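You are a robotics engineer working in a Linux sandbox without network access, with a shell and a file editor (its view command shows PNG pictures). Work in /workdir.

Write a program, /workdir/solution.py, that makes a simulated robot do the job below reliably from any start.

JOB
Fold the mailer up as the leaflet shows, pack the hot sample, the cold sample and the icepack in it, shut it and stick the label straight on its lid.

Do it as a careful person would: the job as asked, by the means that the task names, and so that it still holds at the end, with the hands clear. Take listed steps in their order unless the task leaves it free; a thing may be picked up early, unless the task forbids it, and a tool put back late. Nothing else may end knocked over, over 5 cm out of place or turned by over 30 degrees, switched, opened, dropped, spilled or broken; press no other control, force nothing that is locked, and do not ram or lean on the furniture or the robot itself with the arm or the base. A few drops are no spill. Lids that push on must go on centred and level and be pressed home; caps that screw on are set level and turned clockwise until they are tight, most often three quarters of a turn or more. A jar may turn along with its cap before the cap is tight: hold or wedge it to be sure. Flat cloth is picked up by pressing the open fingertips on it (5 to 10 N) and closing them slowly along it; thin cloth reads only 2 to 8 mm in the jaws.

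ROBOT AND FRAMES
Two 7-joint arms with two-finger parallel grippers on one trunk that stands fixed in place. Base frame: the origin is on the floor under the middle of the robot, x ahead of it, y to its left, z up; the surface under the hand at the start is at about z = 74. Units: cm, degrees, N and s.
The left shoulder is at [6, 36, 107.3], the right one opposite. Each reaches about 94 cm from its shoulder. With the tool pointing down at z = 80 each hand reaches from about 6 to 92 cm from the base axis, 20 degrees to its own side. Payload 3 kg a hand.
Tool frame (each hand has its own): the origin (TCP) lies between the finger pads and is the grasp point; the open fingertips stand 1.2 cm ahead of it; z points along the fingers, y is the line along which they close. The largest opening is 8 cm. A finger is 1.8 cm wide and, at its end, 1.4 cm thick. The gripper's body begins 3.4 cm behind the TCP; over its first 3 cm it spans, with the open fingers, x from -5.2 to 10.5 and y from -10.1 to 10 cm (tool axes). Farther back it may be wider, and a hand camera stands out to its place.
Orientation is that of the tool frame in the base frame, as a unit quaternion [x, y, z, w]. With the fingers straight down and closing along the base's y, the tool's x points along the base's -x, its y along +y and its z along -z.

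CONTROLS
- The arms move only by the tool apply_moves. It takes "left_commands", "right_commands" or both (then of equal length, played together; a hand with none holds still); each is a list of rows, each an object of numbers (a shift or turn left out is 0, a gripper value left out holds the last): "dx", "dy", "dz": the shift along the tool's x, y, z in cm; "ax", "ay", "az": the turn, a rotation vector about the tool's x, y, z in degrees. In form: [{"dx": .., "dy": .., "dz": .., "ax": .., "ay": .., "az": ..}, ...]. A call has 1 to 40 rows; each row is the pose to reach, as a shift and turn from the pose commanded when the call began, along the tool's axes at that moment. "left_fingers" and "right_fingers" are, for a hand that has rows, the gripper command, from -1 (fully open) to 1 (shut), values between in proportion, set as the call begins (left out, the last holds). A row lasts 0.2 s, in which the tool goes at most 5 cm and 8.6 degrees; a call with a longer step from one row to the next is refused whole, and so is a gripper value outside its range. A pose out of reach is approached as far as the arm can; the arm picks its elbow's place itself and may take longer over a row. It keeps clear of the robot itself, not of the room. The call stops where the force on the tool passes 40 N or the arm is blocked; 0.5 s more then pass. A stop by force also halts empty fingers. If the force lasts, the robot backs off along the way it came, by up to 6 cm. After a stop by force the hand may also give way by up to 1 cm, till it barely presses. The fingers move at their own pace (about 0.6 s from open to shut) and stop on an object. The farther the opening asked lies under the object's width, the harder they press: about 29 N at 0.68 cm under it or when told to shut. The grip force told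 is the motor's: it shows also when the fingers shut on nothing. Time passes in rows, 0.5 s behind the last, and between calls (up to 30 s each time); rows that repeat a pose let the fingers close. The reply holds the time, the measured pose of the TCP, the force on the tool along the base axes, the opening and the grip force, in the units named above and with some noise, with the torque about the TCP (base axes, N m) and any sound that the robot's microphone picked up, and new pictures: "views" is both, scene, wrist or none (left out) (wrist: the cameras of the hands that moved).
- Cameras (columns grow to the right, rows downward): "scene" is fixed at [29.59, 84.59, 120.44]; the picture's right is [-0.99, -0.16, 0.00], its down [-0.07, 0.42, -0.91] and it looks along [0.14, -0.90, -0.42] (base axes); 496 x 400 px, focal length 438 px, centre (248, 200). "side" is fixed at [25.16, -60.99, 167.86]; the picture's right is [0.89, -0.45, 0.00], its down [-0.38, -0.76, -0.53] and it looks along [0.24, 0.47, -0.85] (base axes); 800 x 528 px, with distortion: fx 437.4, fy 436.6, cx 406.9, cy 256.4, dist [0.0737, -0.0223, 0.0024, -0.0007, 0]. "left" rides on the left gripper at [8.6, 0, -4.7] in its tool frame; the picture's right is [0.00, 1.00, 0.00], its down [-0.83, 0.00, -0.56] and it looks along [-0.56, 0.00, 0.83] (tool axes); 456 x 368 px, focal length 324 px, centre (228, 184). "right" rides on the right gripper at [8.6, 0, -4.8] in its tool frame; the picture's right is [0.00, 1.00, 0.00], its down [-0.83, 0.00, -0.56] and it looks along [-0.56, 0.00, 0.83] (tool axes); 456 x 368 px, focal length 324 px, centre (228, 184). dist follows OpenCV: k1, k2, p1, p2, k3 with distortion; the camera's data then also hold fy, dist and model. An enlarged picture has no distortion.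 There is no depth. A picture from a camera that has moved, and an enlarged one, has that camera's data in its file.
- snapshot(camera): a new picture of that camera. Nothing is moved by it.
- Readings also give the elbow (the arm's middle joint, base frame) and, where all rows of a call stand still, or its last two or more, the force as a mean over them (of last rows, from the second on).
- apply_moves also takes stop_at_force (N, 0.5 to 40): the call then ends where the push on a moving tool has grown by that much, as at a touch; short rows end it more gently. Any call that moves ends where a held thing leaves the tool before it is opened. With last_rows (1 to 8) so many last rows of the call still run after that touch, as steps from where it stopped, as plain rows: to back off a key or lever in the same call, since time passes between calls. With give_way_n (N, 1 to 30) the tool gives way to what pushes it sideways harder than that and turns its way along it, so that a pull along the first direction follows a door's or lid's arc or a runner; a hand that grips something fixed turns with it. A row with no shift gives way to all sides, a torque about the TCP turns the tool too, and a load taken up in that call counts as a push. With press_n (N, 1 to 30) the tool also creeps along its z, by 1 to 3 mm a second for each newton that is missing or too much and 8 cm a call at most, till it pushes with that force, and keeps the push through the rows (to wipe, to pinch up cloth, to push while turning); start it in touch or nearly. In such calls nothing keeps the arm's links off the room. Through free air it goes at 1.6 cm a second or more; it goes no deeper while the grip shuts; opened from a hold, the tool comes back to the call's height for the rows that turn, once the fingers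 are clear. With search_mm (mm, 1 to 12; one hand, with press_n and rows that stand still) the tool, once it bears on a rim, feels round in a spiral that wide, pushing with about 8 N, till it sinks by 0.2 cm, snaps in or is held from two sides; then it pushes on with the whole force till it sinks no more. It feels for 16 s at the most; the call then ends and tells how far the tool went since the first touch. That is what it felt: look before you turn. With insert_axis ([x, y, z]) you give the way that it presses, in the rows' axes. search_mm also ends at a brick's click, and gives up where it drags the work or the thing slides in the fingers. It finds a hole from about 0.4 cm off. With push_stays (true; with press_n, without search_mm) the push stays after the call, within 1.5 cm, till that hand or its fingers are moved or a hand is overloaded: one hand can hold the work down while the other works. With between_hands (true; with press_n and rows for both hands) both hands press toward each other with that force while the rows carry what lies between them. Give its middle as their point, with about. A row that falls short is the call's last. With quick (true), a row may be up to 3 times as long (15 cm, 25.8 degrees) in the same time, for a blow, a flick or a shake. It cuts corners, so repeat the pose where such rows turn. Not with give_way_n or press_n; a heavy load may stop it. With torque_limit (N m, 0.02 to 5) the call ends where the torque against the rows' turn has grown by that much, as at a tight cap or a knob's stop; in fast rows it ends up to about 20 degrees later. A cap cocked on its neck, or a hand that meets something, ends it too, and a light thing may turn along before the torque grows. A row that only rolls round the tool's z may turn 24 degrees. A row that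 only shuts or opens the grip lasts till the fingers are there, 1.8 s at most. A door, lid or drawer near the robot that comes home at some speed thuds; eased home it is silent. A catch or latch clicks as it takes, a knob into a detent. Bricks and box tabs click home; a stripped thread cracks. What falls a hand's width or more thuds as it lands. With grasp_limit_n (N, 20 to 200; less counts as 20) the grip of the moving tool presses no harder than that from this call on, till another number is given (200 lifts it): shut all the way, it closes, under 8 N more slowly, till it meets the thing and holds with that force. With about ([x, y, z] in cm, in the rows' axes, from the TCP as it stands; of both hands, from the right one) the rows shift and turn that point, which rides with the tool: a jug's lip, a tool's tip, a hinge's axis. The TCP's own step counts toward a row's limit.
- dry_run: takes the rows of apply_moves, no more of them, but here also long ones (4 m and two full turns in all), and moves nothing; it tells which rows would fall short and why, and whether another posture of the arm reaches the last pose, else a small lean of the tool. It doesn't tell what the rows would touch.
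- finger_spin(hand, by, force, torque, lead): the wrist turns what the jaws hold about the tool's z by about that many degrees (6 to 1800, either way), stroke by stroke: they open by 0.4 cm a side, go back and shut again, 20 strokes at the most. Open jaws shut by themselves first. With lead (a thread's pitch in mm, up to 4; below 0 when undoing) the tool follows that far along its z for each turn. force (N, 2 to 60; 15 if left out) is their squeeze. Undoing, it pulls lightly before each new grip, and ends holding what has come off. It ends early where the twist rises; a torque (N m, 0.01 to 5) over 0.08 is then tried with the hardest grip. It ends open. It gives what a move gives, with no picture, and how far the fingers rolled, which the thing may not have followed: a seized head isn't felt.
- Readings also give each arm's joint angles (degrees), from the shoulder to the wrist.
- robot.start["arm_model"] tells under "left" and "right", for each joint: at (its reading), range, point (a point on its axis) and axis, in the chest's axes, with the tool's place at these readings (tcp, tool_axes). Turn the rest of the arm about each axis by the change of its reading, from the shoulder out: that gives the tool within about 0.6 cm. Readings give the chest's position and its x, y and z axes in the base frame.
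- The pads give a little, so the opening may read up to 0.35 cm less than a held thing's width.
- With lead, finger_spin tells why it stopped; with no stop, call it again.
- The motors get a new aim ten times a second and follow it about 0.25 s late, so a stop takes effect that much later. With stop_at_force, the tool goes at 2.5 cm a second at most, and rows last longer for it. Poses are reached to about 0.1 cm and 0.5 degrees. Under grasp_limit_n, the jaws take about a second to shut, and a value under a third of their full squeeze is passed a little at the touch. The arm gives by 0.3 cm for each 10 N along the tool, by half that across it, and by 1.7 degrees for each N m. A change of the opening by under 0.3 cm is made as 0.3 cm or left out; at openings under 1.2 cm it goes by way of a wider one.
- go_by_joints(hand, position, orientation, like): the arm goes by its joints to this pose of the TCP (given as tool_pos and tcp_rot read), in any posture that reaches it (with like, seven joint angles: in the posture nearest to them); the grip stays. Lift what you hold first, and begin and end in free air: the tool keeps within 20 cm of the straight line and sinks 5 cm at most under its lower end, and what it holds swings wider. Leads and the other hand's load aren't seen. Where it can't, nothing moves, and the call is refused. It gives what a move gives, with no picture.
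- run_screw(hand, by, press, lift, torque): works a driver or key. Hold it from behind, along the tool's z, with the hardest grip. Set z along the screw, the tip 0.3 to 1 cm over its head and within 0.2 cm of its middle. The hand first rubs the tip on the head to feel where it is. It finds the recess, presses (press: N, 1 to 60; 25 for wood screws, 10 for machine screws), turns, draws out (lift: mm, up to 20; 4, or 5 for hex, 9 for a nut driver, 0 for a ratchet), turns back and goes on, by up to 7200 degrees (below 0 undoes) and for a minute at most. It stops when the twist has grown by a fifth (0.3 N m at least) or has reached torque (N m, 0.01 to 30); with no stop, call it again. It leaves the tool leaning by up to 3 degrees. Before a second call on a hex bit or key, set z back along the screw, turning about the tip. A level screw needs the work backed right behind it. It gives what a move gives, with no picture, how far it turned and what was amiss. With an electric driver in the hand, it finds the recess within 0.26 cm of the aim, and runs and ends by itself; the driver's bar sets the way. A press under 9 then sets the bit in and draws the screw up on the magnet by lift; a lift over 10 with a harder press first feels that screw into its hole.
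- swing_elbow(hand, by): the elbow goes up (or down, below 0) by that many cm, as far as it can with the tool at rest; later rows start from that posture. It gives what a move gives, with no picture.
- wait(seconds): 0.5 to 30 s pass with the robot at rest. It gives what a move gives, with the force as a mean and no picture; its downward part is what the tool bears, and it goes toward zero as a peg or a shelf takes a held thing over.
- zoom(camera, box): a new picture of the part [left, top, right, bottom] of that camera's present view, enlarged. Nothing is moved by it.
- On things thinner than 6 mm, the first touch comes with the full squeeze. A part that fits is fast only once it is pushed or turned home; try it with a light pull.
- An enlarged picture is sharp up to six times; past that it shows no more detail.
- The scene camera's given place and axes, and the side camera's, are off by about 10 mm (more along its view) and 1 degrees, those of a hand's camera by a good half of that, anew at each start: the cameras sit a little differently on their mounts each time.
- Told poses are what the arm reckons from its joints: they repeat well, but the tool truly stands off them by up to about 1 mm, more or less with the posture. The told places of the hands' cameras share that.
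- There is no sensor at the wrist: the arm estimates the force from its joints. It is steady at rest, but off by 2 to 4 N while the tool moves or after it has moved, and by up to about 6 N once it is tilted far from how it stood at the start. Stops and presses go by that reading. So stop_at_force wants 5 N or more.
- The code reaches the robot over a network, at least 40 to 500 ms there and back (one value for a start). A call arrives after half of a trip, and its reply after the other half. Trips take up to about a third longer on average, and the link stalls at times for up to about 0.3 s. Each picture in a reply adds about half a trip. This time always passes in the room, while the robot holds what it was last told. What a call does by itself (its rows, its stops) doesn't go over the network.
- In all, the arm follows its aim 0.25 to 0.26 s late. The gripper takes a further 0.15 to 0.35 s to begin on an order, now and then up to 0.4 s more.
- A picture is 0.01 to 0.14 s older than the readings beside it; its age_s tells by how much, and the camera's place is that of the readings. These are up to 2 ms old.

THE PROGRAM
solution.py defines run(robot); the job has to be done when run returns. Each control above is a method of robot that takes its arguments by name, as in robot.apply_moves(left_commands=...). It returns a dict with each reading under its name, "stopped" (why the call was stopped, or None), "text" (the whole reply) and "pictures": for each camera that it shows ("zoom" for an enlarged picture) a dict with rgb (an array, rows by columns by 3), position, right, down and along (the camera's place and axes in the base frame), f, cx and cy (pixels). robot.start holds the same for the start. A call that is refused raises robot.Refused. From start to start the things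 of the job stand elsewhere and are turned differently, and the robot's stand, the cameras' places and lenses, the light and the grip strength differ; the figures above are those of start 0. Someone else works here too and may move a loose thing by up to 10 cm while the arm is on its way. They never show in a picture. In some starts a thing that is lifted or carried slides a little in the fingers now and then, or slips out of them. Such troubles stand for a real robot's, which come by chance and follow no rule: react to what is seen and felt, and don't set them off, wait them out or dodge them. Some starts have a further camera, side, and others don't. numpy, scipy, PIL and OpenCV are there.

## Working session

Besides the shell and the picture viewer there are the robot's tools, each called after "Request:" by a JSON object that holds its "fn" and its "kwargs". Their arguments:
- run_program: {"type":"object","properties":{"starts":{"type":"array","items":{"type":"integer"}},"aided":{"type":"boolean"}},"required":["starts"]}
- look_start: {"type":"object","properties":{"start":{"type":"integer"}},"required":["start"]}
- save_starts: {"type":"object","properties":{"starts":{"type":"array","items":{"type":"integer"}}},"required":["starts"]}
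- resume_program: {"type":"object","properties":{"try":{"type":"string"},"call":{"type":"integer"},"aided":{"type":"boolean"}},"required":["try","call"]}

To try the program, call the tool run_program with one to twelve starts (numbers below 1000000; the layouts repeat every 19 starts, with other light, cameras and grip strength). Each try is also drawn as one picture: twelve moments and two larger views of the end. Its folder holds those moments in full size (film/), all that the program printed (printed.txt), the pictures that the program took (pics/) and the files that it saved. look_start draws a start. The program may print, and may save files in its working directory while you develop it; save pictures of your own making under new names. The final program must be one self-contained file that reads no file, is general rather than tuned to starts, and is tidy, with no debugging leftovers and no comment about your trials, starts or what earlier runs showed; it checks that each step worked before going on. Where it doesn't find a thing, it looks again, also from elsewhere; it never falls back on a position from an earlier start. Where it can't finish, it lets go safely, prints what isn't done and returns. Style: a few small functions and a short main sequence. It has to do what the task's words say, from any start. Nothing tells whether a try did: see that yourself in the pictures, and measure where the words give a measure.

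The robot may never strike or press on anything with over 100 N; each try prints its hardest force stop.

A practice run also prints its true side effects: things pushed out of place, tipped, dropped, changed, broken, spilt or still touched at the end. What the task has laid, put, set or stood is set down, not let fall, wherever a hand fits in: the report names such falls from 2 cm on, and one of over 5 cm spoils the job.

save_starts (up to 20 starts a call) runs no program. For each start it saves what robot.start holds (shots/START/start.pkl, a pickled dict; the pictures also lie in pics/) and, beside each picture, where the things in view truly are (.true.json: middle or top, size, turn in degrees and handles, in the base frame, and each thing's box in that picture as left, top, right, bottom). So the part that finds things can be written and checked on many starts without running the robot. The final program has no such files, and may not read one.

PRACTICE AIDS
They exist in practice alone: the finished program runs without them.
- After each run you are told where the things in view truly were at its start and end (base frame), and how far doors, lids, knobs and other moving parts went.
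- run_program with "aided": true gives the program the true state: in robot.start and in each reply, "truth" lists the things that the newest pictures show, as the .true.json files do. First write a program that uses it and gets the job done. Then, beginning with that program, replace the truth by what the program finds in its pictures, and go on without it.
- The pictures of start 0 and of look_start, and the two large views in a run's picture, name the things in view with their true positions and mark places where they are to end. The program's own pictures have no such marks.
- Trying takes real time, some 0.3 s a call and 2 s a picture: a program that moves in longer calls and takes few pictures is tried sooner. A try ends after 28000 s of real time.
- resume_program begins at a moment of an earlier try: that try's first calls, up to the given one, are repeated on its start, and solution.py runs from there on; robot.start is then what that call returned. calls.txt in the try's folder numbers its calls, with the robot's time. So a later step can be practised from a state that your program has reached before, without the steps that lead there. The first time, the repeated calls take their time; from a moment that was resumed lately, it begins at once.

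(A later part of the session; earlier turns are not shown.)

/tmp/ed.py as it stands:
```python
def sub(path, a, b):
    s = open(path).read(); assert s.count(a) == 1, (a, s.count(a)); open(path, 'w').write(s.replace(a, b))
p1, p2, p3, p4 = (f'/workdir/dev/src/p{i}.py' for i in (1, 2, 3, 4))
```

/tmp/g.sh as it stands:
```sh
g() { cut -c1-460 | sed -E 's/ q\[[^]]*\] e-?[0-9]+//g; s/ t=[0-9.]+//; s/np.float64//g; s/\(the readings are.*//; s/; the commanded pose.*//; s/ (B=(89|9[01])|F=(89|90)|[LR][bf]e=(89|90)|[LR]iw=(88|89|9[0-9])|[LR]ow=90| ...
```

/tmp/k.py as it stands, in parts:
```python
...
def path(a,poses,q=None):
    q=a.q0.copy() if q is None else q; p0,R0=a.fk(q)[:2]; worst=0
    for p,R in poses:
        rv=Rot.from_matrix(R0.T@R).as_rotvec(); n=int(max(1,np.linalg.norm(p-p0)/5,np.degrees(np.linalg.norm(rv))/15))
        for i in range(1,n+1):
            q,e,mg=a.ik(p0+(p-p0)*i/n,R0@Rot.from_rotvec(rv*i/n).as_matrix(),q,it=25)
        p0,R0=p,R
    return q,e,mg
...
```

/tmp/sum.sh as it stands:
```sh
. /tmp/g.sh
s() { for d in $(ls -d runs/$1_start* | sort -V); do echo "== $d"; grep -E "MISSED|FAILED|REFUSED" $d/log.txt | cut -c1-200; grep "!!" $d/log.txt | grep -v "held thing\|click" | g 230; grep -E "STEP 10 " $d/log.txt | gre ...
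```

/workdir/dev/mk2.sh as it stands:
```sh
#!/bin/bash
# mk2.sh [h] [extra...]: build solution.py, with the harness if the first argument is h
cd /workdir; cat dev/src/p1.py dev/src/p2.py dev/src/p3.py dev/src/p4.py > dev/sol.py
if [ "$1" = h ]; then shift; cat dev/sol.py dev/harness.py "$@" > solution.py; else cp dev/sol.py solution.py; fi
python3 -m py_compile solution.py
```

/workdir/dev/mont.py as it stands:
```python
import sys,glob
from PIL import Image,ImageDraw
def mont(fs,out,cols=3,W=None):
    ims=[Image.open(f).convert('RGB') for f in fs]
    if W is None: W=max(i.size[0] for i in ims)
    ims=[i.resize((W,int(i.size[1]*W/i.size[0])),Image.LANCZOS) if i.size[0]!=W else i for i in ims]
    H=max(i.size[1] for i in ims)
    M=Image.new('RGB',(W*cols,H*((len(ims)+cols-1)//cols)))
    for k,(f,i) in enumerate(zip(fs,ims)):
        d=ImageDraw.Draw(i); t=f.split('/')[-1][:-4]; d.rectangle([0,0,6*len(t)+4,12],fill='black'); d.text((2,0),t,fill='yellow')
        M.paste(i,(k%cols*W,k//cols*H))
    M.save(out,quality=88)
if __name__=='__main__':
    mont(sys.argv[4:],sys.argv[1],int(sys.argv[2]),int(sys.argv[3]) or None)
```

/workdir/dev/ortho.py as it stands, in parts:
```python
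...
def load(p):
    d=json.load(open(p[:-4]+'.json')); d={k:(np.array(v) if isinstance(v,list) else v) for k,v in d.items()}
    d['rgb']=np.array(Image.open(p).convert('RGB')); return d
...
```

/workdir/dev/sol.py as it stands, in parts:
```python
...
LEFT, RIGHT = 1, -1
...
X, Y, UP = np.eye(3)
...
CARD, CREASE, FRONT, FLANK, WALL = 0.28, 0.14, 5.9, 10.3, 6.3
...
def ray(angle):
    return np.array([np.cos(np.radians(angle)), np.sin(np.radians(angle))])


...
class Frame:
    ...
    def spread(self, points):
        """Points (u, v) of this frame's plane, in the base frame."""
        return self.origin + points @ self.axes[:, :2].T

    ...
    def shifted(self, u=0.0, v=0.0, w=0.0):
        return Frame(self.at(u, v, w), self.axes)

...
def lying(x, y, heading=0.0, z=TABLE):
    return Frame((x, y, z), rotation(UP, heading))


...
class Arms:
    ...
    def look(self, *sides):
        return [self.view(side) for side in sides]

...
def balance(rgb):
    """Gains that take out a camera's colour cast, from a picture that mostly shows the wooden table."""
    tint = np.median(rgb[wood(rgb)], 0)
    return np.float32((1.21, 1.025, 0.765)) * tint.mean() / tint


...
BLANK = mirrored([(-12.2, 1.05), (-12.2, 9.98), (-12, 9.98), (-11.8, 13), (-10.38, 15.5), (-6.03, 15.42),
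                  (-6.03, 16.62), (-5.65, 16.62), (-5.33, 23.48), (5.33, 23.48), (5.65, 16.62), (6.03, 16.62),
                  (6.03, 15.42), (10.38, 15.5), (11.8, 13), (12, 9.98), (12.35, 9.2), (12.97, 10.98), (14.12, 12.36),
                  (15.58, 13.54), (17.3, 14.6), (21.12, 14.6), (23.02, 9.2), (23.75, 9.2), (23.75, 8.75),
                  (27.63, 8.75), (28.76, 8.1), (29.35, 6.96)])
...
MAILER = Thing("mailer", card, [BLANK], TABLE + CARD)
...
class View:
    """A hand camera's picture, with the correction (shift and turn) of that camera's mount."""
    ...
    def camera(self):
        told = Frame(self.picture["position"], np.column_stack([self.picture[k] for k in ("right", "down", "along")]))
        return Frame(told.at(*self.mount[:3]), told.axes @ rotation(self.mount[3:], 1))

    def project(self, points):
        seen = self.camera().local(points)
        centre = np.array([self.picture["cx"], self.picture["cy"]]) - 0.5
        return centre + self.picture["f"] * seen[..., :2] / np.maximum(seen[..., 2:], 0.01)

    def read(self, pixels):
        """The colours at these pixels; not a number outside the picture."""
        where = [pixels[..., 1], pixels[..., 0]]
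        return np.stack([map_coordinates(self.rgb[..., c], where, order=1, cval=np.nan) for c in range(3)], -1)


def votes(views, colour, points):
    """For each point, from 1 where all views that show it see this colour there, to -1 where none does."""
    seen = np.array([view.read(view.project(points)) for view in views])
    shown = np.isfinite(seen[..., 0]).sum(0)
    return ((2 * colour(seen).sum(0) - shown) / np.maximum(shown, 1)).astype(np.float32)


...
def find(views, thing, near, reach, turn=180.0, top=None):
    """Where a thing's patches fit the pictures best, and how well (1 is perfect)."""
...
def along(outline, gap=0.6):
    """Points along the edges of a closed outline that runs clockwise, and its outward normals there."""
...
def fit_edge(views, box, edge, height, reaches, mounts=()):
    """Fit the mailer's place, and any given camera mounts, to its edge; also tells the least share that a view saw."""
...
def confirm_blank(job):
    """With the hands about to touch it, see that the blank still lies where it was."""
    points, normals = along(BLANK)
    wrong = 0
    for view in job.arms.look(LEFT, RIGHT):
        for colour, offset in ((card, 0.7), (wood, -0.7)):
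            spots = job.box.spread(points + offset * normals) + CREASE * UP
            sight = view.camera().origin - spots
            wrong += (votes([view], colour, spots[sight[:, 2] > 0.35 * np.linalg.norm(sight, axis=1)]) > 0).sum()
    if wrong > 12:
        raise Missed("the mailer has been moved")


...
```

```bash
cd /workdir; . /tmp/sum.sh; s 111; cat runs/111_start26/log.txt | g 160 | head -30; ls runs/111_start26/pics | head -20
```

```text
== runs/111_start19
hot[ 0.3 -5.3  1.1]/-179/0 col[ 0.3 -0.2  1.1]/177/0 ice[0.4 4.9 1.1]/179/0 lanes -7.0..7.0
STEP 16 press the label on call=281  Lwing=101 lid=92 Rwing=103 tuck=88 lab[-0.1 -1.8  6.4]/-91/2 ((23.5), (46.2), (0.7))
== runs/111_start20
  31 raise_walls:649 L* F[4, -1, 11] o0.26/43 R F[2, -1, 2] o0.0/23 B=138 F=5 Low=-3 box[ 3.4  0.2 -1.8] 0.0 tilt138  !!['left hand out of reach, approached as far as the arm can: row 12 (row 12: the arm is stretched; short by 0.4
  32 raise_walls:649 L* F[5, -2, 12] o0.26/43 R* F[2, -1, 2] o0.0/23 B=138 F=5 Low=-4 box[ 3.3  0.2 -1.8] 1.0 tilt138  !!['left hand out of reach, approached as far as the arm can: row 1 (row 1: the arm is stretched; short by 1.0 
  33 raise_walls:649 L* F[5, -1, 13] o0.26/43 R* F[2, -1, 2] o0.0/23 B=138 F=5 Low=-4 box[ 3.3  0.3 -1.8] 1.0 tilt138  !!['left hand out of reach, approached as far as the arm can: row 1 (row 1: the arm is stretched; short by 1.0 
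hot[ 0.  -5.3  1.1]/2/0 col[ 0.  -0.   1.1]/1/0 ice[0.2 4.9 1.1]/-0/0 lanes -7.0..7.0
STEP 16 press the label on call=286 box[-0.1  0.   0.1] -0.1 Lwing=102 lid=91 Rwing=103 tuck=88 lab[-0.1 -2.   6.4]/-90/2 ((33.5), (46.9), (-2.0))
== runs/111_start21
hot[ 0.2 -5.2  1.1]/-178/0 col[ 0.3 -0.3  1.1]/180/0 ice[-0.   4.9  1.1]/-179/0 lanes -7.0..6.5
STEP 16 press the label on call=283  Lwing=102 lid=92 Rwing=103 tuck=88 lab[ 0.6 -2.1  6.4]/-90/2 ((23.5), (46.3), (0.2))
== runs/111_start25
REFUSED regroup:230 press_label:1193 it found no way there; nothing moved
hot[ 0.2 -5.   1.1]/-180/0 col[ 0.3 -0.5  1.1]/179/0 ice[0.1 4.9 1.1]/179/0 lanes -6.5..7.0
STEP 16 press the label on call=284  Lwing=101 lid=91 Rwing=103 tuck=88 lab[ 0.1 -1.7  6.4]/-90/2 ((33.5), (47.0), (0.1))
== runs/111_start26
MISSED fold up the front and back walls the mailer has been moved
MISSED fold up the front and back walls the mailer has been moved
MISSED fold up the front and back walls the mailer has been moved
MISSED fold up the front and back walls the mailer has been moved
FAILED fold up the front and back walls Missed('the mailer has been moved') 
STEP 1 fold up the front and back walls call=43 box[-0.1 -0.2  0.1] -0.9  ((28.5), (51.5), (-0.3))
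== runs/111_start27
  250 peel_label:1149 L F[1, -2, 2] o7.02/0 R* F[1, 0, 0] o0.16/2 Lwing=102 lid=91  LAB[53.6, -35.5, 82.9]/-82.0/0 !!['stopped in row 1 (right hand): the force on the tool passed its limit at 40 N 
hot[ 0.5 -5.   1.1]/180/0 col[ 0.5 -0.2  1.1]/179/0 ice[0.3 4.9 1.1]/179/0 lanes -6.5..7.0
STEP 16 press the label on call=282  Lwing=102 lid=91 Rwing=103 lab[-0.1 -2.   6.4]/-90/2 ((23.5), (46.3), (0.7))
== runs/111_start28
16 shove:586 L* F[2, 0, 0] o0.0/19 R* F[-2, 0, 3] o0.0/26  box[-6.4 -1.4  0.1] 15.1  !!['stopped in row 3 (right hand): the force on the tool passed its limit at 40 N 
hot[ 0.  -5.2  1.1]/-179/0 col[ 0.1 -0.1  1.1]/178/0 ice[0.2 4.9 1.1]/-1/0 lanes -7.0..7.0
STEP 16 press the label on call=282  Lwing=102 lid=92 Rwing=103 tuck=88 lab[ 0.4 -1.9  6.4]/-89/2 ((23.5), (46.0), (0.6))
== runs/111_start29
MISSED pack the cold sample it slipped from the fingers
hot[ 0.3 -5.2  1.1]/1/0 col[ 0.3 -0.2  1.1]/1/0 ice[0.2 4.9 1.1]/-0/0 lanes -7.0..7.0
STEP 16 press the label on call=306  Lwing=102 lid=91 Rwing=103 tuck=88 lab[ 0.  -2.1  6.4]/-91/2 ((28.5), (45.9), (0.7))
== runs/111_start30
hot[-0.2 -5.2  1.1]/0/0 col[-0.2 -0.3  1.1]/1/0 ice[-0.3  4.7  1.1]/-1/0 lanes -7.0..7.0
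STEP 16 press the label on call=284  Lwing=101 lid=91 Rwing=103 tuck=88 lab[-0.1 -1.9  6.4]/-90/2 ((33.5), (46.7), (0.2))
== runs/111_start31
hot[-0.  -5.1  1.1]/1/0 col[-0.  -0.3  1.1]/-0/0 ice[0.1 4.9 1.1]/-1/0 lanes -7.0..6.5
STEP 16 press the label on call=288  Lwing=101 lid=92 Rwing=103 tuck=88 lab[-0.2 -1.9  6.4]/-90/2 ((33.5), (45.4), (-2.3))
== runs/111_start35
hot[-0.  -5.3  1.1]/0/0 col[ 0.1 -0.3  1.1]/0/0 ice[0.1 4.8 1.1]/0/0 lanes -7.0..7.0
STEP 16 press the label on call=288  Lwing=101 lid=91 Rwing=103 tuck=88 lab[ 0.7 -2.1  6.4]/-90/2 ((23.5), (46.2), (0.3))
== runs/111_start37
MISSED pack the cold sample it slipped from the fingers
MISSED pack the icepack it slipped from the fingers
MISSED pack the icepack the icepack lies too close to the box
MISSED pack the icepack it slipped from the fingers
16 shove:586 L* F[-3, 1, 1] o0.77/5 R* F[0, -2, -1] o0.0/22  box[-10.5   1.4   0.2] -37.4  !!['stopped in row 39 (left hand): the force on the tool passed its limit at 40 N 
hot[-0.1 -5.1  1.1]/1/0 col[ 0.3 -0.1  1.1]/0/0 ice[0.3 4.9 1.1]/-1/0 lanes -7.0..7.0
STEP 16 press the label on call=340  Lwing=101 lid=92 Rwing=103 tuck=88 lab[-0.1 -1.9  6.4]/-91/2 ((33.5), (46.6), (0.5))
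  2 survey:513 L* F[1, 0, -1] o8.0/0 R* F[0, -1, 0] o8.0/0    
   find mailer [51.46 -0.36 67.  ] 0.9 err[ 0.06  0.14 -0.  ]
5 slanted_views:505 L* F[0, -1, 0] o8.0/0 R* F[0, -1, 0] o8.0/0    
   fit [51.5  -0.29 67.84] 0.88 err[0.1  0.21 0.84]
STEP 0 find the mailer call=7 box[-0.1 -0.2  0.1] -0.8  ((28.5), (51.5), (-0.3))
10 shove:581 L* F[0, 0, 0] o0.0/21 R* F[0, -1, -1] o0.0/19  box[-0.1 -0.2  0.1] -0.8  
11 shove:582 L* F[-1, -1, 0] o0.0/21 R* F[0, -1, -1] o0.0/19  box[-0.1 -0.2  0.1] -0.8  
MISSED fold up the front and back walls the mailer has been moved
  14 withdraw:245 L* F[-1, 1, 1] o1.5/0 R F[0, -2, -1] o0.0/19  box[-0.1 -0.2  0.1] -0.8  
  15 withdraw:245 L F[-1, 0, 0] o1.5/0 R* F[0, -2, -1] o1.5/0  box[-0.1 -0.2  0.1] -0.8  
16 regroup:230 L* F[1, 0, 0] o1.5/0 R F[0, -2, 0] o1.5/0  box[-0.1 -0.2  0.1] -0.8  
17 slanted_views:505 L* F[-1, -1, 1] o8.0/0 R* F[0, -1, -1] o8.0/0  box[-0.1 -0.2  0.1] -0.8  
   find mailer [51.5  -0.29 67.84] 0.96 err[0.1  0.21 0.84]
   fit [51.52 -0.31 67.9 ] 0.94 err[0.12 0.19 0.9 ]
20 shove:581 L* F[-1, 1, 0] o0.0/21 R* F[0, -2, -1] o0.0/21  box[-0.1 -0.2  0.1] -0.9  
21 shove:582 L* F[0, -1, -1] o0.0/21 R* F[0, 0, -1] o0.0/21  box[-0.1 -0.2  0.1] -0.9  
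MISSED fold up the front and back walls the mailer has been moved
  24 withdraw:245 L* F[0, 0, -1] o1.5/0 R F[1, -2, -1] o0.0/21  box[-0.1 -0.2  0.1] -0.9  
  25 withdraw:245 L F[1, -1, 0] o1.5/0 R* F[0, -1, -2] o1.5/0  box[-0.1 -0.2  0.1] -0.9  
26 regroup:230 L* F[0, 1, 0] o1.5/0 R F[1, -2, -2] o1.5/0  box[-0.1 -0.2  0.1] -0.9  
27 slanted_views:505 L* F[-2, 0, 0] o8.0/0 R* F[1, -1, -1] o8.0/0  box[-0.1 -0.2  0.1] -0.9  
   find mailer [51.52 -0.31 67.9 ] 0.96 err[0.12 0.19 0.9 ]
   fit [51.49 -0.28 67.87] 0.94 err[0.09 0.22 0.87]
30 shove:581 L* F[0, 1, 1] o0.0/21 R* F[1, -1, 0] o0.0/21  box[-0.1 -0.2  0.1] -0.9  
31 shove:582 L* F[1, 0, 0] o0.0/21 R* F[0, -1, 0] o0.0/21  box[-0.1 -0.2  0.1] -0.9  
MISSED fold up the front and back walls the mailer has been moved
  34 withdraw:245 L* F[0, 1, 0] o1.5/0 R F[1, -1, 0] o0.0/21  box[-0.1 -0.2  0.1] -0.9  
  35 withdraw:245 L F[1, 2, 0] o1.5/0 R* F[1, -1, -2] o1.5/0  box[-0.1 -0.2  0.1] -0.9  
36 regroup:230 L* F[1, 0, -1] o1.5/0 R F[1, -1, -1] o1.5/0  box[-0.1 -0.2  0.1] -0.9  
37 slanted_views:505 L* F[-1, 1, 0] o8.0/0 R* F[0, -1, -1] o8.0/0  box[-0.1 -0.2  0.1] -0.9  
000_left.json
000_left.png
000_right.json
000_right.png
000_scene.json
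000_scene.png
000_side.json
000_side.png
001_side.json
001_side.png
003_left.json
003_left.png
004_right.json
004_right.png
007_left.json
007_left.png
008_right.json
008_right.png
009_scene.json
009_scene.png
```

```bash
cd /workdir; ls runs/111_start26/pics | grep png | tr '\n' ' '; sed -n 40,175p dev/src/p2.py; python3 dev/mont.py /tmp/m.jpg 2 600 runs/111_start26/pics/012_left.png runs/111_start26/pics/013_right.png runs/111_start26/pics/007_left.png runs/111_start26/pics/008_right.png
```

```text
000_left.png 000_right.png 000_scene.png 000_side.png 001_side.png 003_left.png 004_right.png 007_left.png 008_right.png 009_scene.png 010_side.png 014_left.png 015_right.png 022_left.png 023_right.png 027_left.png 028_right.png 034_left.png 035_right.png 039_left.png 040_right.png 047_left.png 048_right.png 052_left.png 053_right.png 054_scene.png 055_side.png 
class Thing:
    """What is known of a thing beforehand: coloured patches on its top, the height of that top, and its width."""

    def __init__(self, name, colour, patches, top, width=None):
        self.name, self.colour, self.patches, self.top, self.width = name, colour, patches, top, width


BLANK = mirrored([(-12.2, 1.05), (-12.2, 9.98), (-12, 9.98), (-11.8, 13), (-10.38, 15.5), (-6.03, 15.42),
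                  (-6.03, 16.62), (-5.65, 16.62), (-5.33, 23.48), (5.33, 23.48), (5.65, 16.62), (6.03, 16.62),
                  (6.03, 15.42), (10.38, 15.5), (11.8, 13), (12, 9.98), (12.35, 9.2), (12.97, 10.98), (14.12, 12.36),
                  (15.58, 13.54), (17.3, 14.6), (21.12, 14.6), (23.02, 9.2), (23.75, 9.2), (23.75, 8.75),
                  (27.63, 8.75), (28.76, 8.1), (29.35, 6.96)])
BAND_AND_CAP = [rectangle(-3.35, 1.65, 0.25, 1.6), rectangle(2.4, 4.0, -0.8, 0.8)]
MAILER = Thing("mailer", card, [BLANK], TABLE + CARD)
HOT = Thing("hot sample", red, BAND_AND_CAP, TABLE + 2.05, 4.0)
COLD = Thing("cold sample", blue, BAND_AND_CAP, TABLE + 2.05, 4.0)
ICEPACK = Thing("icepack", teal, [rectangle(-4.1, 4.1, -2.2, 2.2)], TABLE + 1.6, 4.4)
LABEL = Thing("label", white, [rectangle(-5, 5, -3, 3)], TABLE + 7.5)


class View:
    """A hand camera's picture, with the correction (shift and turn) of that camera's mount."""

    def __init__(self, picture, gain, mount):
        self.picture, self.mount = picture, mount
        self.rgb = gain * gaussian_filter(np.asarray(picture["rgb"], np.float32), (0.7, 0.7, 0))

    def camera(self):
        told = Frame(self.picture["position"], np.column_stack([self.picture[k] for k in ("right", "down", "along")]))
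        return Frame(told.at(*self.mount[:3]), told.axes @ rotation(self.mount[3:], 1))

    def project(self, points):
        seen = self.camera().local(points)
        centre = np.array([self.picture["cx"], self.picture["cy"]]) - 0.5
        return centre + self.picture["f"] * seen[..., :2] / np.maximum(seen[..., 2:], 0.01)

    def read(self, pixels):
        """The colours at these pixels; not a number outside the picture."""
        where = [pixels[..., 1], pixels[..., 0]]
        return np.stack([map_coordinates(self.rgb[..., c], where, order=1, cval=np.nan) for c in range(3)], -1)


def votes(views, colour, points):
    """For each point, from 1 where all views that show it see this colour there, to -1 where none does."""
    seen = np.array([view.read(view.project(points)) for view in views])
    shown = np.isfinite(seen[..., 0]).sum(0)
    return ((2 * colour(seen).sum(0) - shown) / np.maximum(shown, 1)).astype(np.float32)


def grid(xs, ys, z):
    return np.stack(np.broadcast_arrays(xs[:, None], ys[None, :], z), -1)


def stencil(patch, heading, cell, radius):
    """Weights that add up to 1/2 on the patch and to -1/2 on a rim around it."""
    corners = radius + lying(0, 0, heading).spread(patch)[:, 1::-1] / cell
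    inside = cv2.fillPoly(np.zeros((2 * radius + 1,) * 2, np.uint8), [np.int32(16 * corners)], 1, shift=4)
    rim = cv2.dilate(inside, np.ones((3, 3), np.uint8), iterations=radius // 10) - inside
    return (inside / inside.sum() - rim / rim.sum()).astype(np.float32) / 2


def find(views, thing, near, reach, turn=180.0, top=None):
    """Where a thing's patches fit the pictures best, and how well (1 is perfect)."""
    size = 1.2 * np.linalg.norm(np.vstack(thing.patches), axis=1).max()
    top = top or thing.top
    for radius, notch in ((30, 5), (100, 1)):
        cell = size / radius
        span = cell * np.arange(-(int(reach / cell) + radius), int(reach / cell) + radius + 1)
        seen, fits = votes(views, thing.colour, grid(near.x + span, near.y + span, top)), []
        seen = cv2.morphologyEx(seen, cv2.MORPH_CLOSE, np.ones((3, 3)), iterations=round(0.2 / cell))
        for heading in near.heading + notch * np.arange(-(turn // notch), turn // notch + 1):
            match = np.prod([cv2.matchTemplate(seen, stencil(patch, heading, cell, radius), cv2.TM_CCORR).clip(0)
                             for patch in thing.patches], 0) ** (1 / len(thing.patches))
            i, j = np.unravel_index(match.argmax(), match.shape)
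            fits.append((match[i, j], near.x + span[i + radius], near.y + span[j + radius], heading))
        quality, *place = max(fits)
        near, reach, turn = lying(*place, top), 3 * cell, notch
    return near, quality


def along(outline, gap=0.6):
    """Points along the edges of a closed outline that runs clockwise, and its outward normals there."""
    points, normals = [], []
    for a, b in zip(outline, np.roll(outline, -1, 0)):
        length = np.linalg.norm(b - a)
        for share in np.linspace(0.4 / length, 1 - 0.4 / length, int(length / gap) if length > 1.2 else 0):
            points.append(a + share * (b - a))
            normals.append((a[1] - b[1], b[0] - a[0]) / length)
    return np.array(points), np.array(normals)


def card_edges(view, points, normals, reach):
    """Where card gives way to wood near these points: which were found, their pixels, the normals in the picture."""
    pixels = view.project(points)
    tangent = view.project(points + 0.1 * np.cross(normals, UP)) - pixels
    across = tangent[:, ::-1] * (1, -1) / np.linalg.norm(tangent, axis=1)[:, None]
    across *= np.sign((across * (view.project(points + 0.1 * normals) - pixels)).sum(1))[:, None]
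    steps = np.arange(-reach - 3, reach + 3.01, 0.5)
    line = view.read(pixels[:, None] + steps[:, None] * across[:, None])
    tint = line[..., 2] - line[..., 0]
    drop = np.nan_to_num(tint[:, 4:-8] - tint[:, 8:-4]) * card(line[:, :-12]) * wood(line[:, 12:])
    best = drop.argmax(1).clip(1, drop.shape[1] - 2)
    before, peak, after = (drop[np.arange(len(best)), best + k] for k in (-1, 0, 1))
    found = (peak > 20) & (peak >= before) & (peak >= after)
    shift = steps[best + 6] + 0.25 * (before - after) / np.minimum(before - 2 * peak + after, -1e-6)
    return found, pixels + shift[:, None] * across, across


def silhouette(view, box, edge, height):
    """Points and normals of an edge as the camera sees it: the top of walls that face away, else their foot."""
    points, normals = box.spread(edge[0]), box.spread(edge[1]) - box.origin
    facing = ((view.camera().origin - points) * normals).sum(1) > 0
    return points + np.where(facing, CREASE, height)[:, None] * UP, normals


def fit_edge(views, box, edge, height, reaches, mounts=()):
    """Fit the mailer's place, and any given camera mounts, to its edge; also tells the least share that a view saw."""
    def placed(x):
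        for i, mount in enumerate(mounts):
            mount[:] = x[3 + 6 * i:9 + 6 * i]
        return [silhouette(view, lying(*x[:3]), edge, height) for view in views]

    def misfit(x):
        gaps = [((view.project(points) - pixels) * across).sum(1)[found]
                for view, (points, _), (found, pixels, across) in zip(views, placed(x), seen)]
        return np.concatenate(gaps + [1.2 * x[3:], 0.05 * (x[:3] - start[:3])])

    x = start = np.concatenate([(box.x, box.y, box.heading), *mounts])
    for reach in reaches:
        seen = [card_edges(view, *shape, reach) for view, shape in zip(views, placed(x))]
        x = least_squares(misfit, x, loss="cauchy", f_scale=0.15 * reach).x
    shown = [np.isfinite(view.read(view.project(points))[:, 0]).sum() for view, (points, _) in zip(views, placed(x))]
    return lying(*x[:3]), min(found.sum() / max(count, 10) for (found, _, _), count in zip(seen, shown))

Traceback (most recent call last):
  File "/workdir/dev/mont.py", line 14, in <module>
    mont(sys.argv[4:],sys.argv[1],int(sys.argv[2]),int(sys.argv[3]) or None)
    ~~~~^^^^^^^^^^^^^^^^^^^^^^^^^^^^^^^^^^^^^^^^^^^^^^^^^^^^^^^^^^^^^^^^^^^^
  File "/workdir/dev/mont.py", line 4, in mont
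    ims=[Image.open(f).convert('RGB') for f in fs]
         ~~~~~~~~~~^^^
FileNotFoundError: [Errno 2] No such file or directory: 'runs/111_start26/pics/012_left.png'
```

View /tmp/m.jpg

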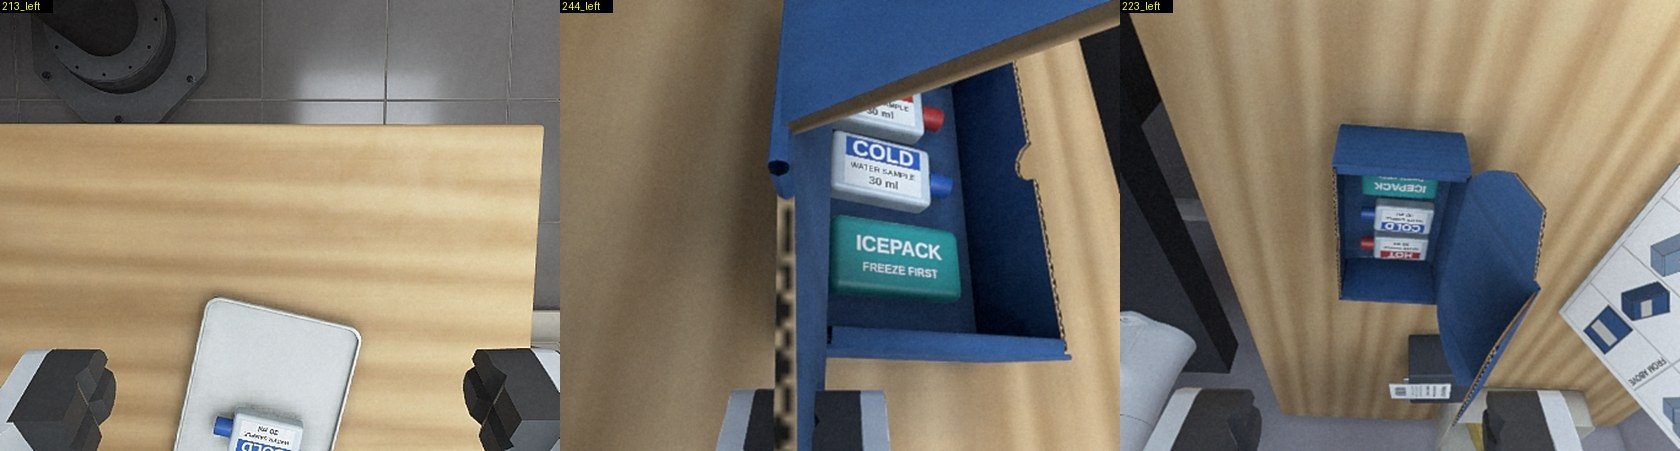

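```bash
cd /workdir; cat runs/111_start26/pics/014_left.json | head -c 600; echo; cat > /tmp/cb.py <<'E'
import sys, json, numpy as np
sys.path.insert(0,'/workdir/dev')
from PIL import Image, ImageDraw
exec(open('/workdir/dev/sol.py').read())
def pic(p):
    j=json.load(open(p+'.json')); j=j.get('camera',j) if isinstance(j.get('camera'),dict) else j
    j['rgb']=np.array(Image.open(p+'.png').convert('RGB')); 
    for k in ('position','right','down','along'): j[k]=np.array(j[k])
    return j
d='/workdir/runs/111_start26/pics/'
mount={s:np.zeros(6) for s in 'lr'}
P=[pic(d+n) for n in ('003_left','004_right','007_left','008_right')]
gain={'l':balance(np.float32(P[0]['rgb'])),'r':balance(np.float32(P[1]['rgb']))}
V=[View(p,gain[s],mount[s]) for p,s in zip(P,'lrlr')]
b,q=find(V[:2],MAILER,lying(47,0),35)
box,seen=fit_edge(V,b,along(BLANK),CARD,(20,10,4,3),list(mount.values())); print(box.origin,box.heading,mount)
points,normals=along(BLANK)
for n,s in (('014_left','l'),('015_right','r')):
    view=View(pic(d+n),gain[s],mount[s]); im=Image.fromarray(view.picture['rgb']).resize((912,736)); dr=ImageDraw.Draw(im)
    for colour, offset in ((card, 0.7), (wood, -0.7)):
        spots = box.spread(points + offset * normals) + CREASE * UP
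        sight = view.camera().origin - spots
        sp=spots[sight[:, 2] > 0.35 * np.linalg.norm(sight, axis=1)]
        vv=votes([view],colour,sp); print(n,colour.__name__,(vv>0).sum(),(vv!=0).sum())
        for p,v in zip(view.project(sp),vv):
            dr.ellipse([2*p[0]-3,2*p[1]-3,2*p[0]+3,2*p[1]+3],fill='red' if v>0 else 'lime')
    im.save(f'/tmp/{n}.png')
E
python3 /tmp/cb.py; python3 dev/mont.py /tmp/m.jpg 2 800 /tmp/014_left.png /tmp/015_right.png
```

```text
{"position": [36.14, 12.63, 80.85], "right": [-0.5723, 0.82, 0.0026], "down": [0.6784, 0.4717, 0.5634], "along": [0.4607, 0.3242, -0.8262], "f": 324.3, "cx": 228.0, "cy": 184.0, "age_s": 0.042}
[51.49605108 -0.2919291  74.        ] 67.84261336361713 {'l': array([-0.14627282, -0.13353795, -0.09561182, -0.30915605,  0.47473613,
       -0.53974984]), 'r': array([-0.43573141,  0.37154031,  1.5073073 ,  0.60060194,  0.31115964,
       -0.31800059])}
014_left card 1 36
014_left wood 0 32
015_right card 17 30
015_right wood 0 33
```

View /tmp/m.jpg

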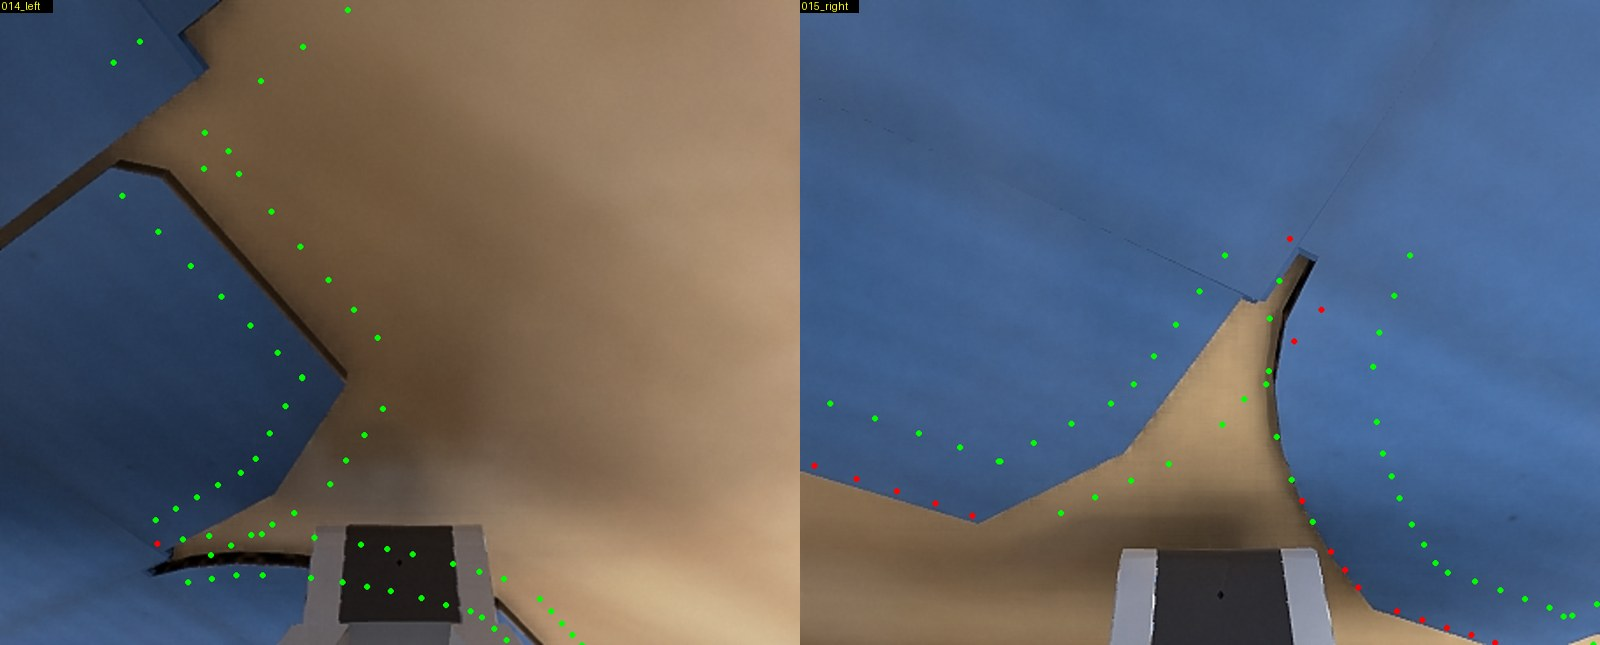

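```bash
cd /workdir; cat >> /tmp/cb.py <<'E'
print('----')
tb=lying(51.4,-0.5,67)
for extra in ([],[('014_left','l'),('015_right','r')]):
  for m in mount.values(): m[:]=0
  VV=V+[View(pic(d+n),gain[s],mount[s]) for n,s in extra]
  box,seen=fit_edge(VV,b,along(BLANK),CARD,(20,10,4,3) if not extra else (40,30,20,10,4,3),list(mount.values())); print(box.origin.round(2),round(box.heading,2),seen,[m.round(2) for m in mount.values()])
E
python3 /tmp/cb.py | sed -n '/----/,$p'; python3 - <<'E'
import pickle,glob,numpy as np
np.set_printoptions(precision=2,suppress=True,linewidth=200)
for f in sorted(glob.glob('/workdir/runs/111_*/steps.pkl')+glob.glob('/workdir/runs/100_*/steps.pkl')):
    _,S=pickle.load(open(f,'rb')); print(f.split('/')[3],*S[0]['mount'].values())
E
```

```text
----
[51.5  -0.29 74.  ] 67.84 0.8755760368663594 [array([-0.15, -0.13, -0.1 , -0.31,  0.47, -0.54]), array([-0.44,  0.37,  1.51,  0.6 ,  0.31, -0.32])]
[51.44 -0.39 74.  ] 67.35 0.6363636363636364 [array([ 0.03, -0.11, -0.01, -0.4 ,  0.25, -0.09]), array([-0.08,  0.07,  1.55,  0.39, -0.11,  0.06])]
100_start1 [ 0.18  0.49 -0.51  0.2   0.13 -0.29] [-0.23  0.07 -1.21 -0.49 -0.14  0.23]
100_start10 [ 0.26  0.88 -0.59  0.14 -0.29  0.28] [-0.02 -0.36 -0.28  0.09 -0.08  0.15]
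100_start11 [-0.32  0.59  0.84 -0.16 -0.01 -0.12] [-0.29 -0.55  0.69 -0.54  0.09 -0.66]
100_start13 [ 0.71  0.4  -0.08 -0.74  0.06 -0.14] [-0.17  0.34  0.87 -0.27  1.08  0.22]
100_start14 [-0.46  0.31  0.36 -0.23  0.42 -0.59] [ 0.37 -0.56  1.5  -0.03 -0.08  0.02]
100_start15 [-0.25  0.06  0.16  0.15  0.05 -0.1 ] [ 0.26 -0.34  0.44 -0.5  -0.08  0.14]
100_start17 [ 0.61  0.49  0.1  -0.    0.38  0.13] [ 0.41  0.15  0.35  0.05  0.2  -0.6 ]
100_start18 [ 0.59  0.54 -0.7  -0.06  0.48  0.13] [-0.1  -0.03 -0.37  0.25 -0.26  0.61]
100_start3 [-0.11 -0.53 -0.36 -0.19  0.3  -0.28] [ 0.47 -1.01 -0.48  0.   -0.14 -0.38]
100_start4 [-0.45 -0.63  0.33 -0.18 -0.26  0.14] [-0.49 -0.62 -0.89  0.35  0.17 -0.29]
100_start5 [ 0.61  0.33  0.08 -0.54  0.3  -0.29] [-0.23 -0.38  0.21 -0.38  0.17  0.16]
100_start8 [ 0.84 -0.2   0.92 -0.33 -0.67  0.1 ] [-0.28  0.09 -0.51 -0.06 -0.23  0.01]
111_start19 [ 0.08  0.29  0.97 -0.19 -0.05 -0.16] [ 0.34 -0.5  -0.09  0.2  -0.02 -0.95]
111_start20 [ 0.07  0.2  -0.77  0.36 -0.15  0.19] [-0.18  0.15  0.68  0.1   0.27 -0.3 ]
111_start21 [ 0.32  0.23 -0.79 -0.17 -0.19  0.1 ] [ 1.09  0.06 -0.79 -0.54  0.52  0.14]
111_start25 [-0.1   0.53 -0.15  0.19 -0.11  0.25] [ 0.13 -0.75  0.04  0.06 -0.21  0.19]
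111_start26 [-0.15 -0.13 -0.1  -0.31  0.47 -0.54] [-0.44  0.37  1.51  0.6   0.31 -0.32]
111_start27 [ 0.07 -0.03 -0.74  0.35  0.29 -0.72] [-0.99 -0.32  0.17 -0.97  0.3  -0.25]
111_start28 [ 0.1   0.53 -0.07  0.25  0.21  0.08] [-0.1  -0.23  0.38 -0.6   0.34 -0.21]
111_start29 [ 0.47 -0.79 -1.31 -0.33 -0.35 -0.28] [ 0.18 -0.01  1.55  0.55 -0.04 -0.45]
111_start30 [-0.02 -0.22  0.14 -0.    0.6  -0.41] [-0.21 -0.1  -1.24 -0.18  0.45  0.05]
111_start31 [-0.2  -0.34  0.05  0.21 -0.02  0.7 ] [-0.5  -0.2   0.58 -0.73  0.32 -0.07]
111_start35 [ 0.22  0.63  0.7  -0.15  0.14 -0.15] [ 0.05 -0.26  0.29  0.24  0.48 -0.27]
111_start37 [-0.03  0.35 -0.08  0.12  0.15  0.23] [-0.2  -0.33  0.17  0.14  0.25  0.21]
```

```bash
cd /workdir; python3 - <<'E'
exec(open('/tmp/ed.py').read())
sub(p4, '''    points, normals = along(BLANK)
    wrong = 0
    for view in job.arms.look(LEFT, RIGHT):
        for colour, offset in ((card, 0.7), (wood, -0.7)):
            spots = job.box.spread(points + offset * normals) + CREASE * UP
            sight = view.camera().origin - spots
''', '''    points, normals = along(BLANK)
    wrong = 0
    for view in job.arms.look(LEFT, RIGHT):
        for colour, offset in ((card, 1.2), (wood, -1.2)):
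            spots = points + offset * normals
            clear = [abs(cv2.pointPolygonTest(np.float32(BLANK), tuple(spot), True)) > 1.1 for spot in spots]
            spots = job.box.spread(spots[clear]) + CREASE * UP
            sight = view.camera().origin - spots
''')
E
dev/mk2.sh h; sed -n '1,/^points,normals/p' /tmp/cb.py > /tmp/cb2.py; cat >> /tmp/cb2.py <<'E'
def count(views, box):
    wrong=0
    for view in views:
        for colour, offset in ((card, 1.2), (wood, -1.2)):
            spots = points + offset * normals
            clear = [abs(cv2.pointPolygonTest(np.float32(BLANK), tuple(spot), True)) > 1.1 for spot in spots]
            spots = box.spread(spots[clear]) + CREASE * UP
            sight = view.camera().origin - spots
            wrong += (votes([view], colour, spots[sight[:, 2] > 0.35 * np.linalg.norm(sight, axis=1)]) > 0).sum()
    return int(wrong)
W=[View(pic(d+n),gain[s],mount[s]) for n,s in (('014_left','l'),('015_right','r'))]
print(count(W,box))
for r in (0.5,1,1.5,2,3,5,8): print(r,[count(W,box.shifted(*r*ray(a))) for a in range(0,360,45)])
E
python3 /tmp/cb2.py
```

```text
[51.49605108 -0.2919291  74.        ] 67.84261336361713 {'l': array([-0.14627282, -0.13353795, -0.09561182, -0.30915605,  0.47473613,
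       -0.53974984]), 'r': array([-0.43573141,  0.37154031,  1.5073073 ,  0.60060194,  0.31115964,
       -0.31800059])}
0
0.5 [0, 6, 10, 1, 1, 0, 0, 0]
1 [10, 15, 18, 10, 1, 0, 0, 0]
1.5 [23, 27, 31, 23, 14, 7, 6, 8]
2 [25, 38, 34, 31, 18, 19, 5, 18]
3 [24, 40, 40, 34, 25, 24, 26, 25]
5 [38, 35, 49, 36, 30, 18, 32, 24]
8 [19, 32, 26, 31, 26, 17, 18, 10]
```

```bash
cd /workdir; . /tmp/g.sh; sed -n '/STEP 0 /,/STEP 1 /p' runs/111_start37/log.txt | g 200 | head -16; sed -n '/STEP 0 /,/STEP 1 /p' runs/111_start28/log.txt | g 200 | head -10; sed -n '/STEP 13 /,/STEP 14 /p' runs/111_start27/log.txt | g 200; sed -n '/STEP 0 /,/STEP 1 /p' runs/111_start20/log.txt | g 200 | tail -12
```

```text
STEP 0 find the mailer call=7 box[-0.1  0.1  0.1] 0.6  ((33.5), (53.6), (-0.6))
10 shove:581 L* F[0, -1, 0] o0.0/21 R* F[-1, -2, 0] o0.0/23  box[-0.1  0.1  0.1] 0.6  
11 shove:582 L* F[0, -1, -2] o0.0/22 R* F[0, -3, 0] o0.0/23  box[-0.1  0.1  0.1] 0.6  
14 shove:585 L* F[0, -1, 0] o0.0/21 R* F[0, -1, 0] o0.0/23  box[-0.1  0.1  0.1] 0.6  
15 shove:586 L* F[0, 0, 0] o0.0/21 R* F[-1, -1, 0] o0.0/22  box[-5.2  1.3  0.2] -23.4  
16 shove:586 L* F[-3, 1, 1] o0.77/5 R* F[0, -2, -1] o0.0/22  box[-10.5   1.4   0.2] -37.4  !!['stopped in row 39 (left hand): the force on the tool passed its limit at 40 N 
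17 shove:586 L* F[0, 0, 0] o0.0/0 R* F[0, -2, -1] o0.0/23  box[-10.5   1.2   0.2] -37.4  
18 shove:587 L* F[0, -1, 0] o0.0/0 R* F[-1, -2, 0] o0.0/22  box[-10.5   1.2   0.2] -37.4  
19 slanted_views:505 L* F[0, -2, 0] o7.98/0 R* F[1, -1, 1] o8.01/0  box[0.4 0.6 0.2] 0.0  
   find mailer [43.06  0.48 -1.  ] 0.96 err[-0.04 -0.12 -1.  ]
   fit [43.27  0.56 -0.4 ] 0.8 err[ 0.17 -0.04 -0.4 ]
22 pinch_front_wall:617 L* F[0, -1, -1] o7.98/0 R* F[0, -3, -1] o0.0/21  box[-0.2  0.   0.2] 0.4  
25 pinch_front_wall:620 L F[0, -1, -1] o7.98/0 R* F[-4, -5, 9] o0.0/21  box[-0.1  0.   0.2] 0.4  
26 pinch_front_wall:621 L* F[0, 0, -1] o7.98/0 R F[-4, -5, 9] o0.0/21  box[-0.1  0.   0.2] 0.4  
27 pinch_front_wall:622 L* F[-2, 0, -2] o7.98/0 R F[2, -5, 6] o0.0/21 B=4 lid=4 box[0.4 0.2 1.8] -0.6 tilt8  
28 pinch:219 L* F[3, -2, -1] o0.32/29 R F[-2, -5, 8] o0.0/21 F=29 lid=5 box[0.2 0.2 2.3] 0.4 tilt13  
STEP 0 find the mailer call=7 box[0.  0.1 0.1] 0.1  ((23.5), (40.4), (1.5))
10 shove:581 L* F[1, 3, -1] o0.0/19 R* F[1, 1, 2] o0.0/26  box[0.  0.1 0.1] 0.1  
11 shove:582 L* F[0, 0, -2] o0.0/19 R* F[-1, 0, 4] o0.0/26  box[0.  0.1 0.1] 0.1  
14 shove:585 L* F[0, 0, -2] o0.0/20 R* F[-1, 1, 4] o0.0/26  box[0.  0.1 0.1] 0.1  
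15 shove:586 L* F[1, 0, -1] o0.0/19 R* F[-1, -1, 3] o0.0/26  box[-6.4 -1.4  0.2] 14.1  
16 shove:586 L* F[2, 0, 0] o0.0/19 R* F[-2, 0, 3] o0.0/26  box[-6.4 -1.4  0.1] 15.1  !!['stopped in row 3 (right hand): the force on the tool passed its limit at 40 N 
17 shove:586 L* F[1, 2, -1] o0.0/19 R* F[1, -2, 2] o0.0/26  box[-7.7 -1.9  0.2] 18.1  
18 shove:587 L* F[-1, -1, -3] o0.0/19 R* F[0, 1, 2] o0.0/26  box[-7.7 -1.9  0.2] 18.1  
19 slanted_views:505 L* F[1, 1, -1] o7.99/0 R* F[0, 0, 1] o7.97/0  box[ 0.  -0.4  0.2] -1.0  
   find mailer [32.7  -0.36 -1.  ] 0.96 err[0.   0.04 0.  ]
STEP 13 shut the lid call=239  Lwing=102 lid=91 tuck=89 ((23.5), (45.9), (0.8))
242 search:564 L F[1, -2, 0] o7.02/0 R* F[-1, 0, 1] o8.0/0 Lwing=102 lid=91 tuck=89  LAB[53.0, -35.6, 81.5]/-83.0/0 
   find label [ 53.07 -35.47   8.  ] 0.88 err[0.07 0.13 1.  ]
  244 peel_label:1141 L F[0, -2, 3] o7.02/0 R* F[2, 0, 3] o4.4/0 Lwing=102 lid=91  LAB[53.0, -35.6, 81.5]/-83.0/0 
   find label [ 53.07 -35.57   8.  ] 0.94 err[0.07 0.03 1.  ]
  246 peel_label:1146 L F[0, -1, 3] o7.02/0 R* F[2, 1, 2] o4.4/0 Lwing=102 lid=91  LAB[53.0, -35.6, 81.5]/-83.0/0 
  247 peel_label:1147 L F[0, -2, 1] o7.02/0 R* F[2, 1, 0] o4.4/0 Lwing=102 lid=91  LAB[53.1, -35.6, 82.2]/-83.0/0 
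  248 peel_label:1149 L F[0, -2, 2] o7.02/0 R* F[2, 0, 1] o2.8/0 Lwing=102 lid=91  LAB[53.2, -35.6, 82.4]/-83.0/0 
  249 peel_label:1149 L F[0, -2, 1] o7.02/0 R* F[2, 1, 1] o1.3/0 Lwing=102 lid=91  LAB[53.3, -35.5, 82.7]/-83.0/0 
  250 peel_label:1149 L F[1, -2, 2] o7.02/0 R* F[1, 0, 0] o0.16/2 Lwing=102 lid=91  LAB[53.6, -35.5, 82.9]/-82.0/0 !!['stopped in row 1 (right hand): the force on the tool passed its limit at 40 N 
  251 peel_label:1149 L* F[1, -2, 2] o7.02/0 R* F[1, 0, 0] o0.04/38 Lwing=102 lid=91  LAB[53.6, -35.4, 82.8]/-82.0/0 
  252 peel_label:1150 L F[2, -2, 3] o7.02/0 R* F[0, -1, 1] o0.04/38 Lwing=102 lid=91  LAB[54.7, -35.2, 85.8]/-82.0/55 
  253 peel_label:1151 L F[2, -2, 3] o7.02/0 R* F[0, 0, 1] o0.04/38 Lwing=102 lid=91  LAB[56.3, -35.0, 89.5]/-82.0/54 
  255 peel_label:1154 L F[2, 0, 2] o7.02/0 R* F[1, 0, 1] o0.04/38 Lwing=102 lid=91  LAB[57.3, -34.2, 95.2]/-51.0/71 
STEP 14 peel off the label call=255  Lwing=102 lid=91 ((23.5), (45.9), (0.8))
22 pinch_front_wall:617 L* F[1, 0, 0] o8.01/0 R* F[-1, -2, 1] o0.0/23  box[-0.   0.1  0.2] 0.0  
25 pinch_front_wall:620 L F[1, 0, 1] o8.01/0 R* F[-5, -2, 13] o0.0/23  box[-0.   0.1  0.2] 0.0  
26 pinch_front_wall:621 L* F[0, 0, 0] o8.01/0 R F[-5, -2, 13] o0.0/23  box[-0.   0.1  0.2] 0.0  
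27 pinch_front_wall:622 L* F[-2, 5, -1] o8.01/0 R F[2, -2, 10] o0.0/22 B=4 lid=4 box[0.3 0.2 1.8] 0.0 tilt9  
28 pinch:219 L* F[4, -1, 1] o0.26/43 R F[-2, -2, 12] o0.0/23 B=7 F=32 lid=4 box[0.3 0.3 2.2] -1.0 tilt12  
  29 raise_walls:647 L* F[-2, -2, 2] o0.24/43 R F[-1, -2, 13] o0.0/23 B=107 F=8 lid=3 box[ 2.7  0.2 -0. ] -1.0 tilt110  
  30 raise_walls:648 L F[-1, 1, 2] o0.26/43 R* F[1, 0, 2] o0.0/23 B=108 F=10 box[ 2.9  0.2 -0.2] 0.0 tilt108  
  31 raise_walls:649 L* F[4, -1, 11] o0.26/43 R F[2, -1, 2] o0.0/23 B=138 F=5 Low=-3 box[ 3.4  0.2 -1.8] 0.0 tilt138  !!['left hand out of reach, approached as far as the arm can: row 12 (row 12: the 
  32 raise_walls:649 L* F[5, -2, 12] o0.26/43 R* F[2, -1, 2] o0.0/23 B=138 F=5 Low=-4 box[ 3.3  0.2 -1.8] 1.0 tilt138  !!['left hand out of reach, approached as far as the arm can: row 1 (row 1: the a
  33 raise_walls:649 L* F[5, -1, 13] o0.26/43 R* F[2, -1, 2] o0.0/23 B=138 F=5 Low=-4 box[ 3.3  0.3 -1.8] 1.0 tilt138  !!['left hand out of reach, approached as far as the arm can: row 1 (row 1: the a
  34 raise_walls:650 L* F[-1, 6, 15] o0.24/43 R F[1, -2, 2] o0.0/23 B=63 box[0.1 0.6 0.1] 0.0  
STEP 1 fold up the front and back walls call=34 box[0.1 0.6 0.1] 0.0 B=63 ((33.5), (42.4), (-6.2))
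```

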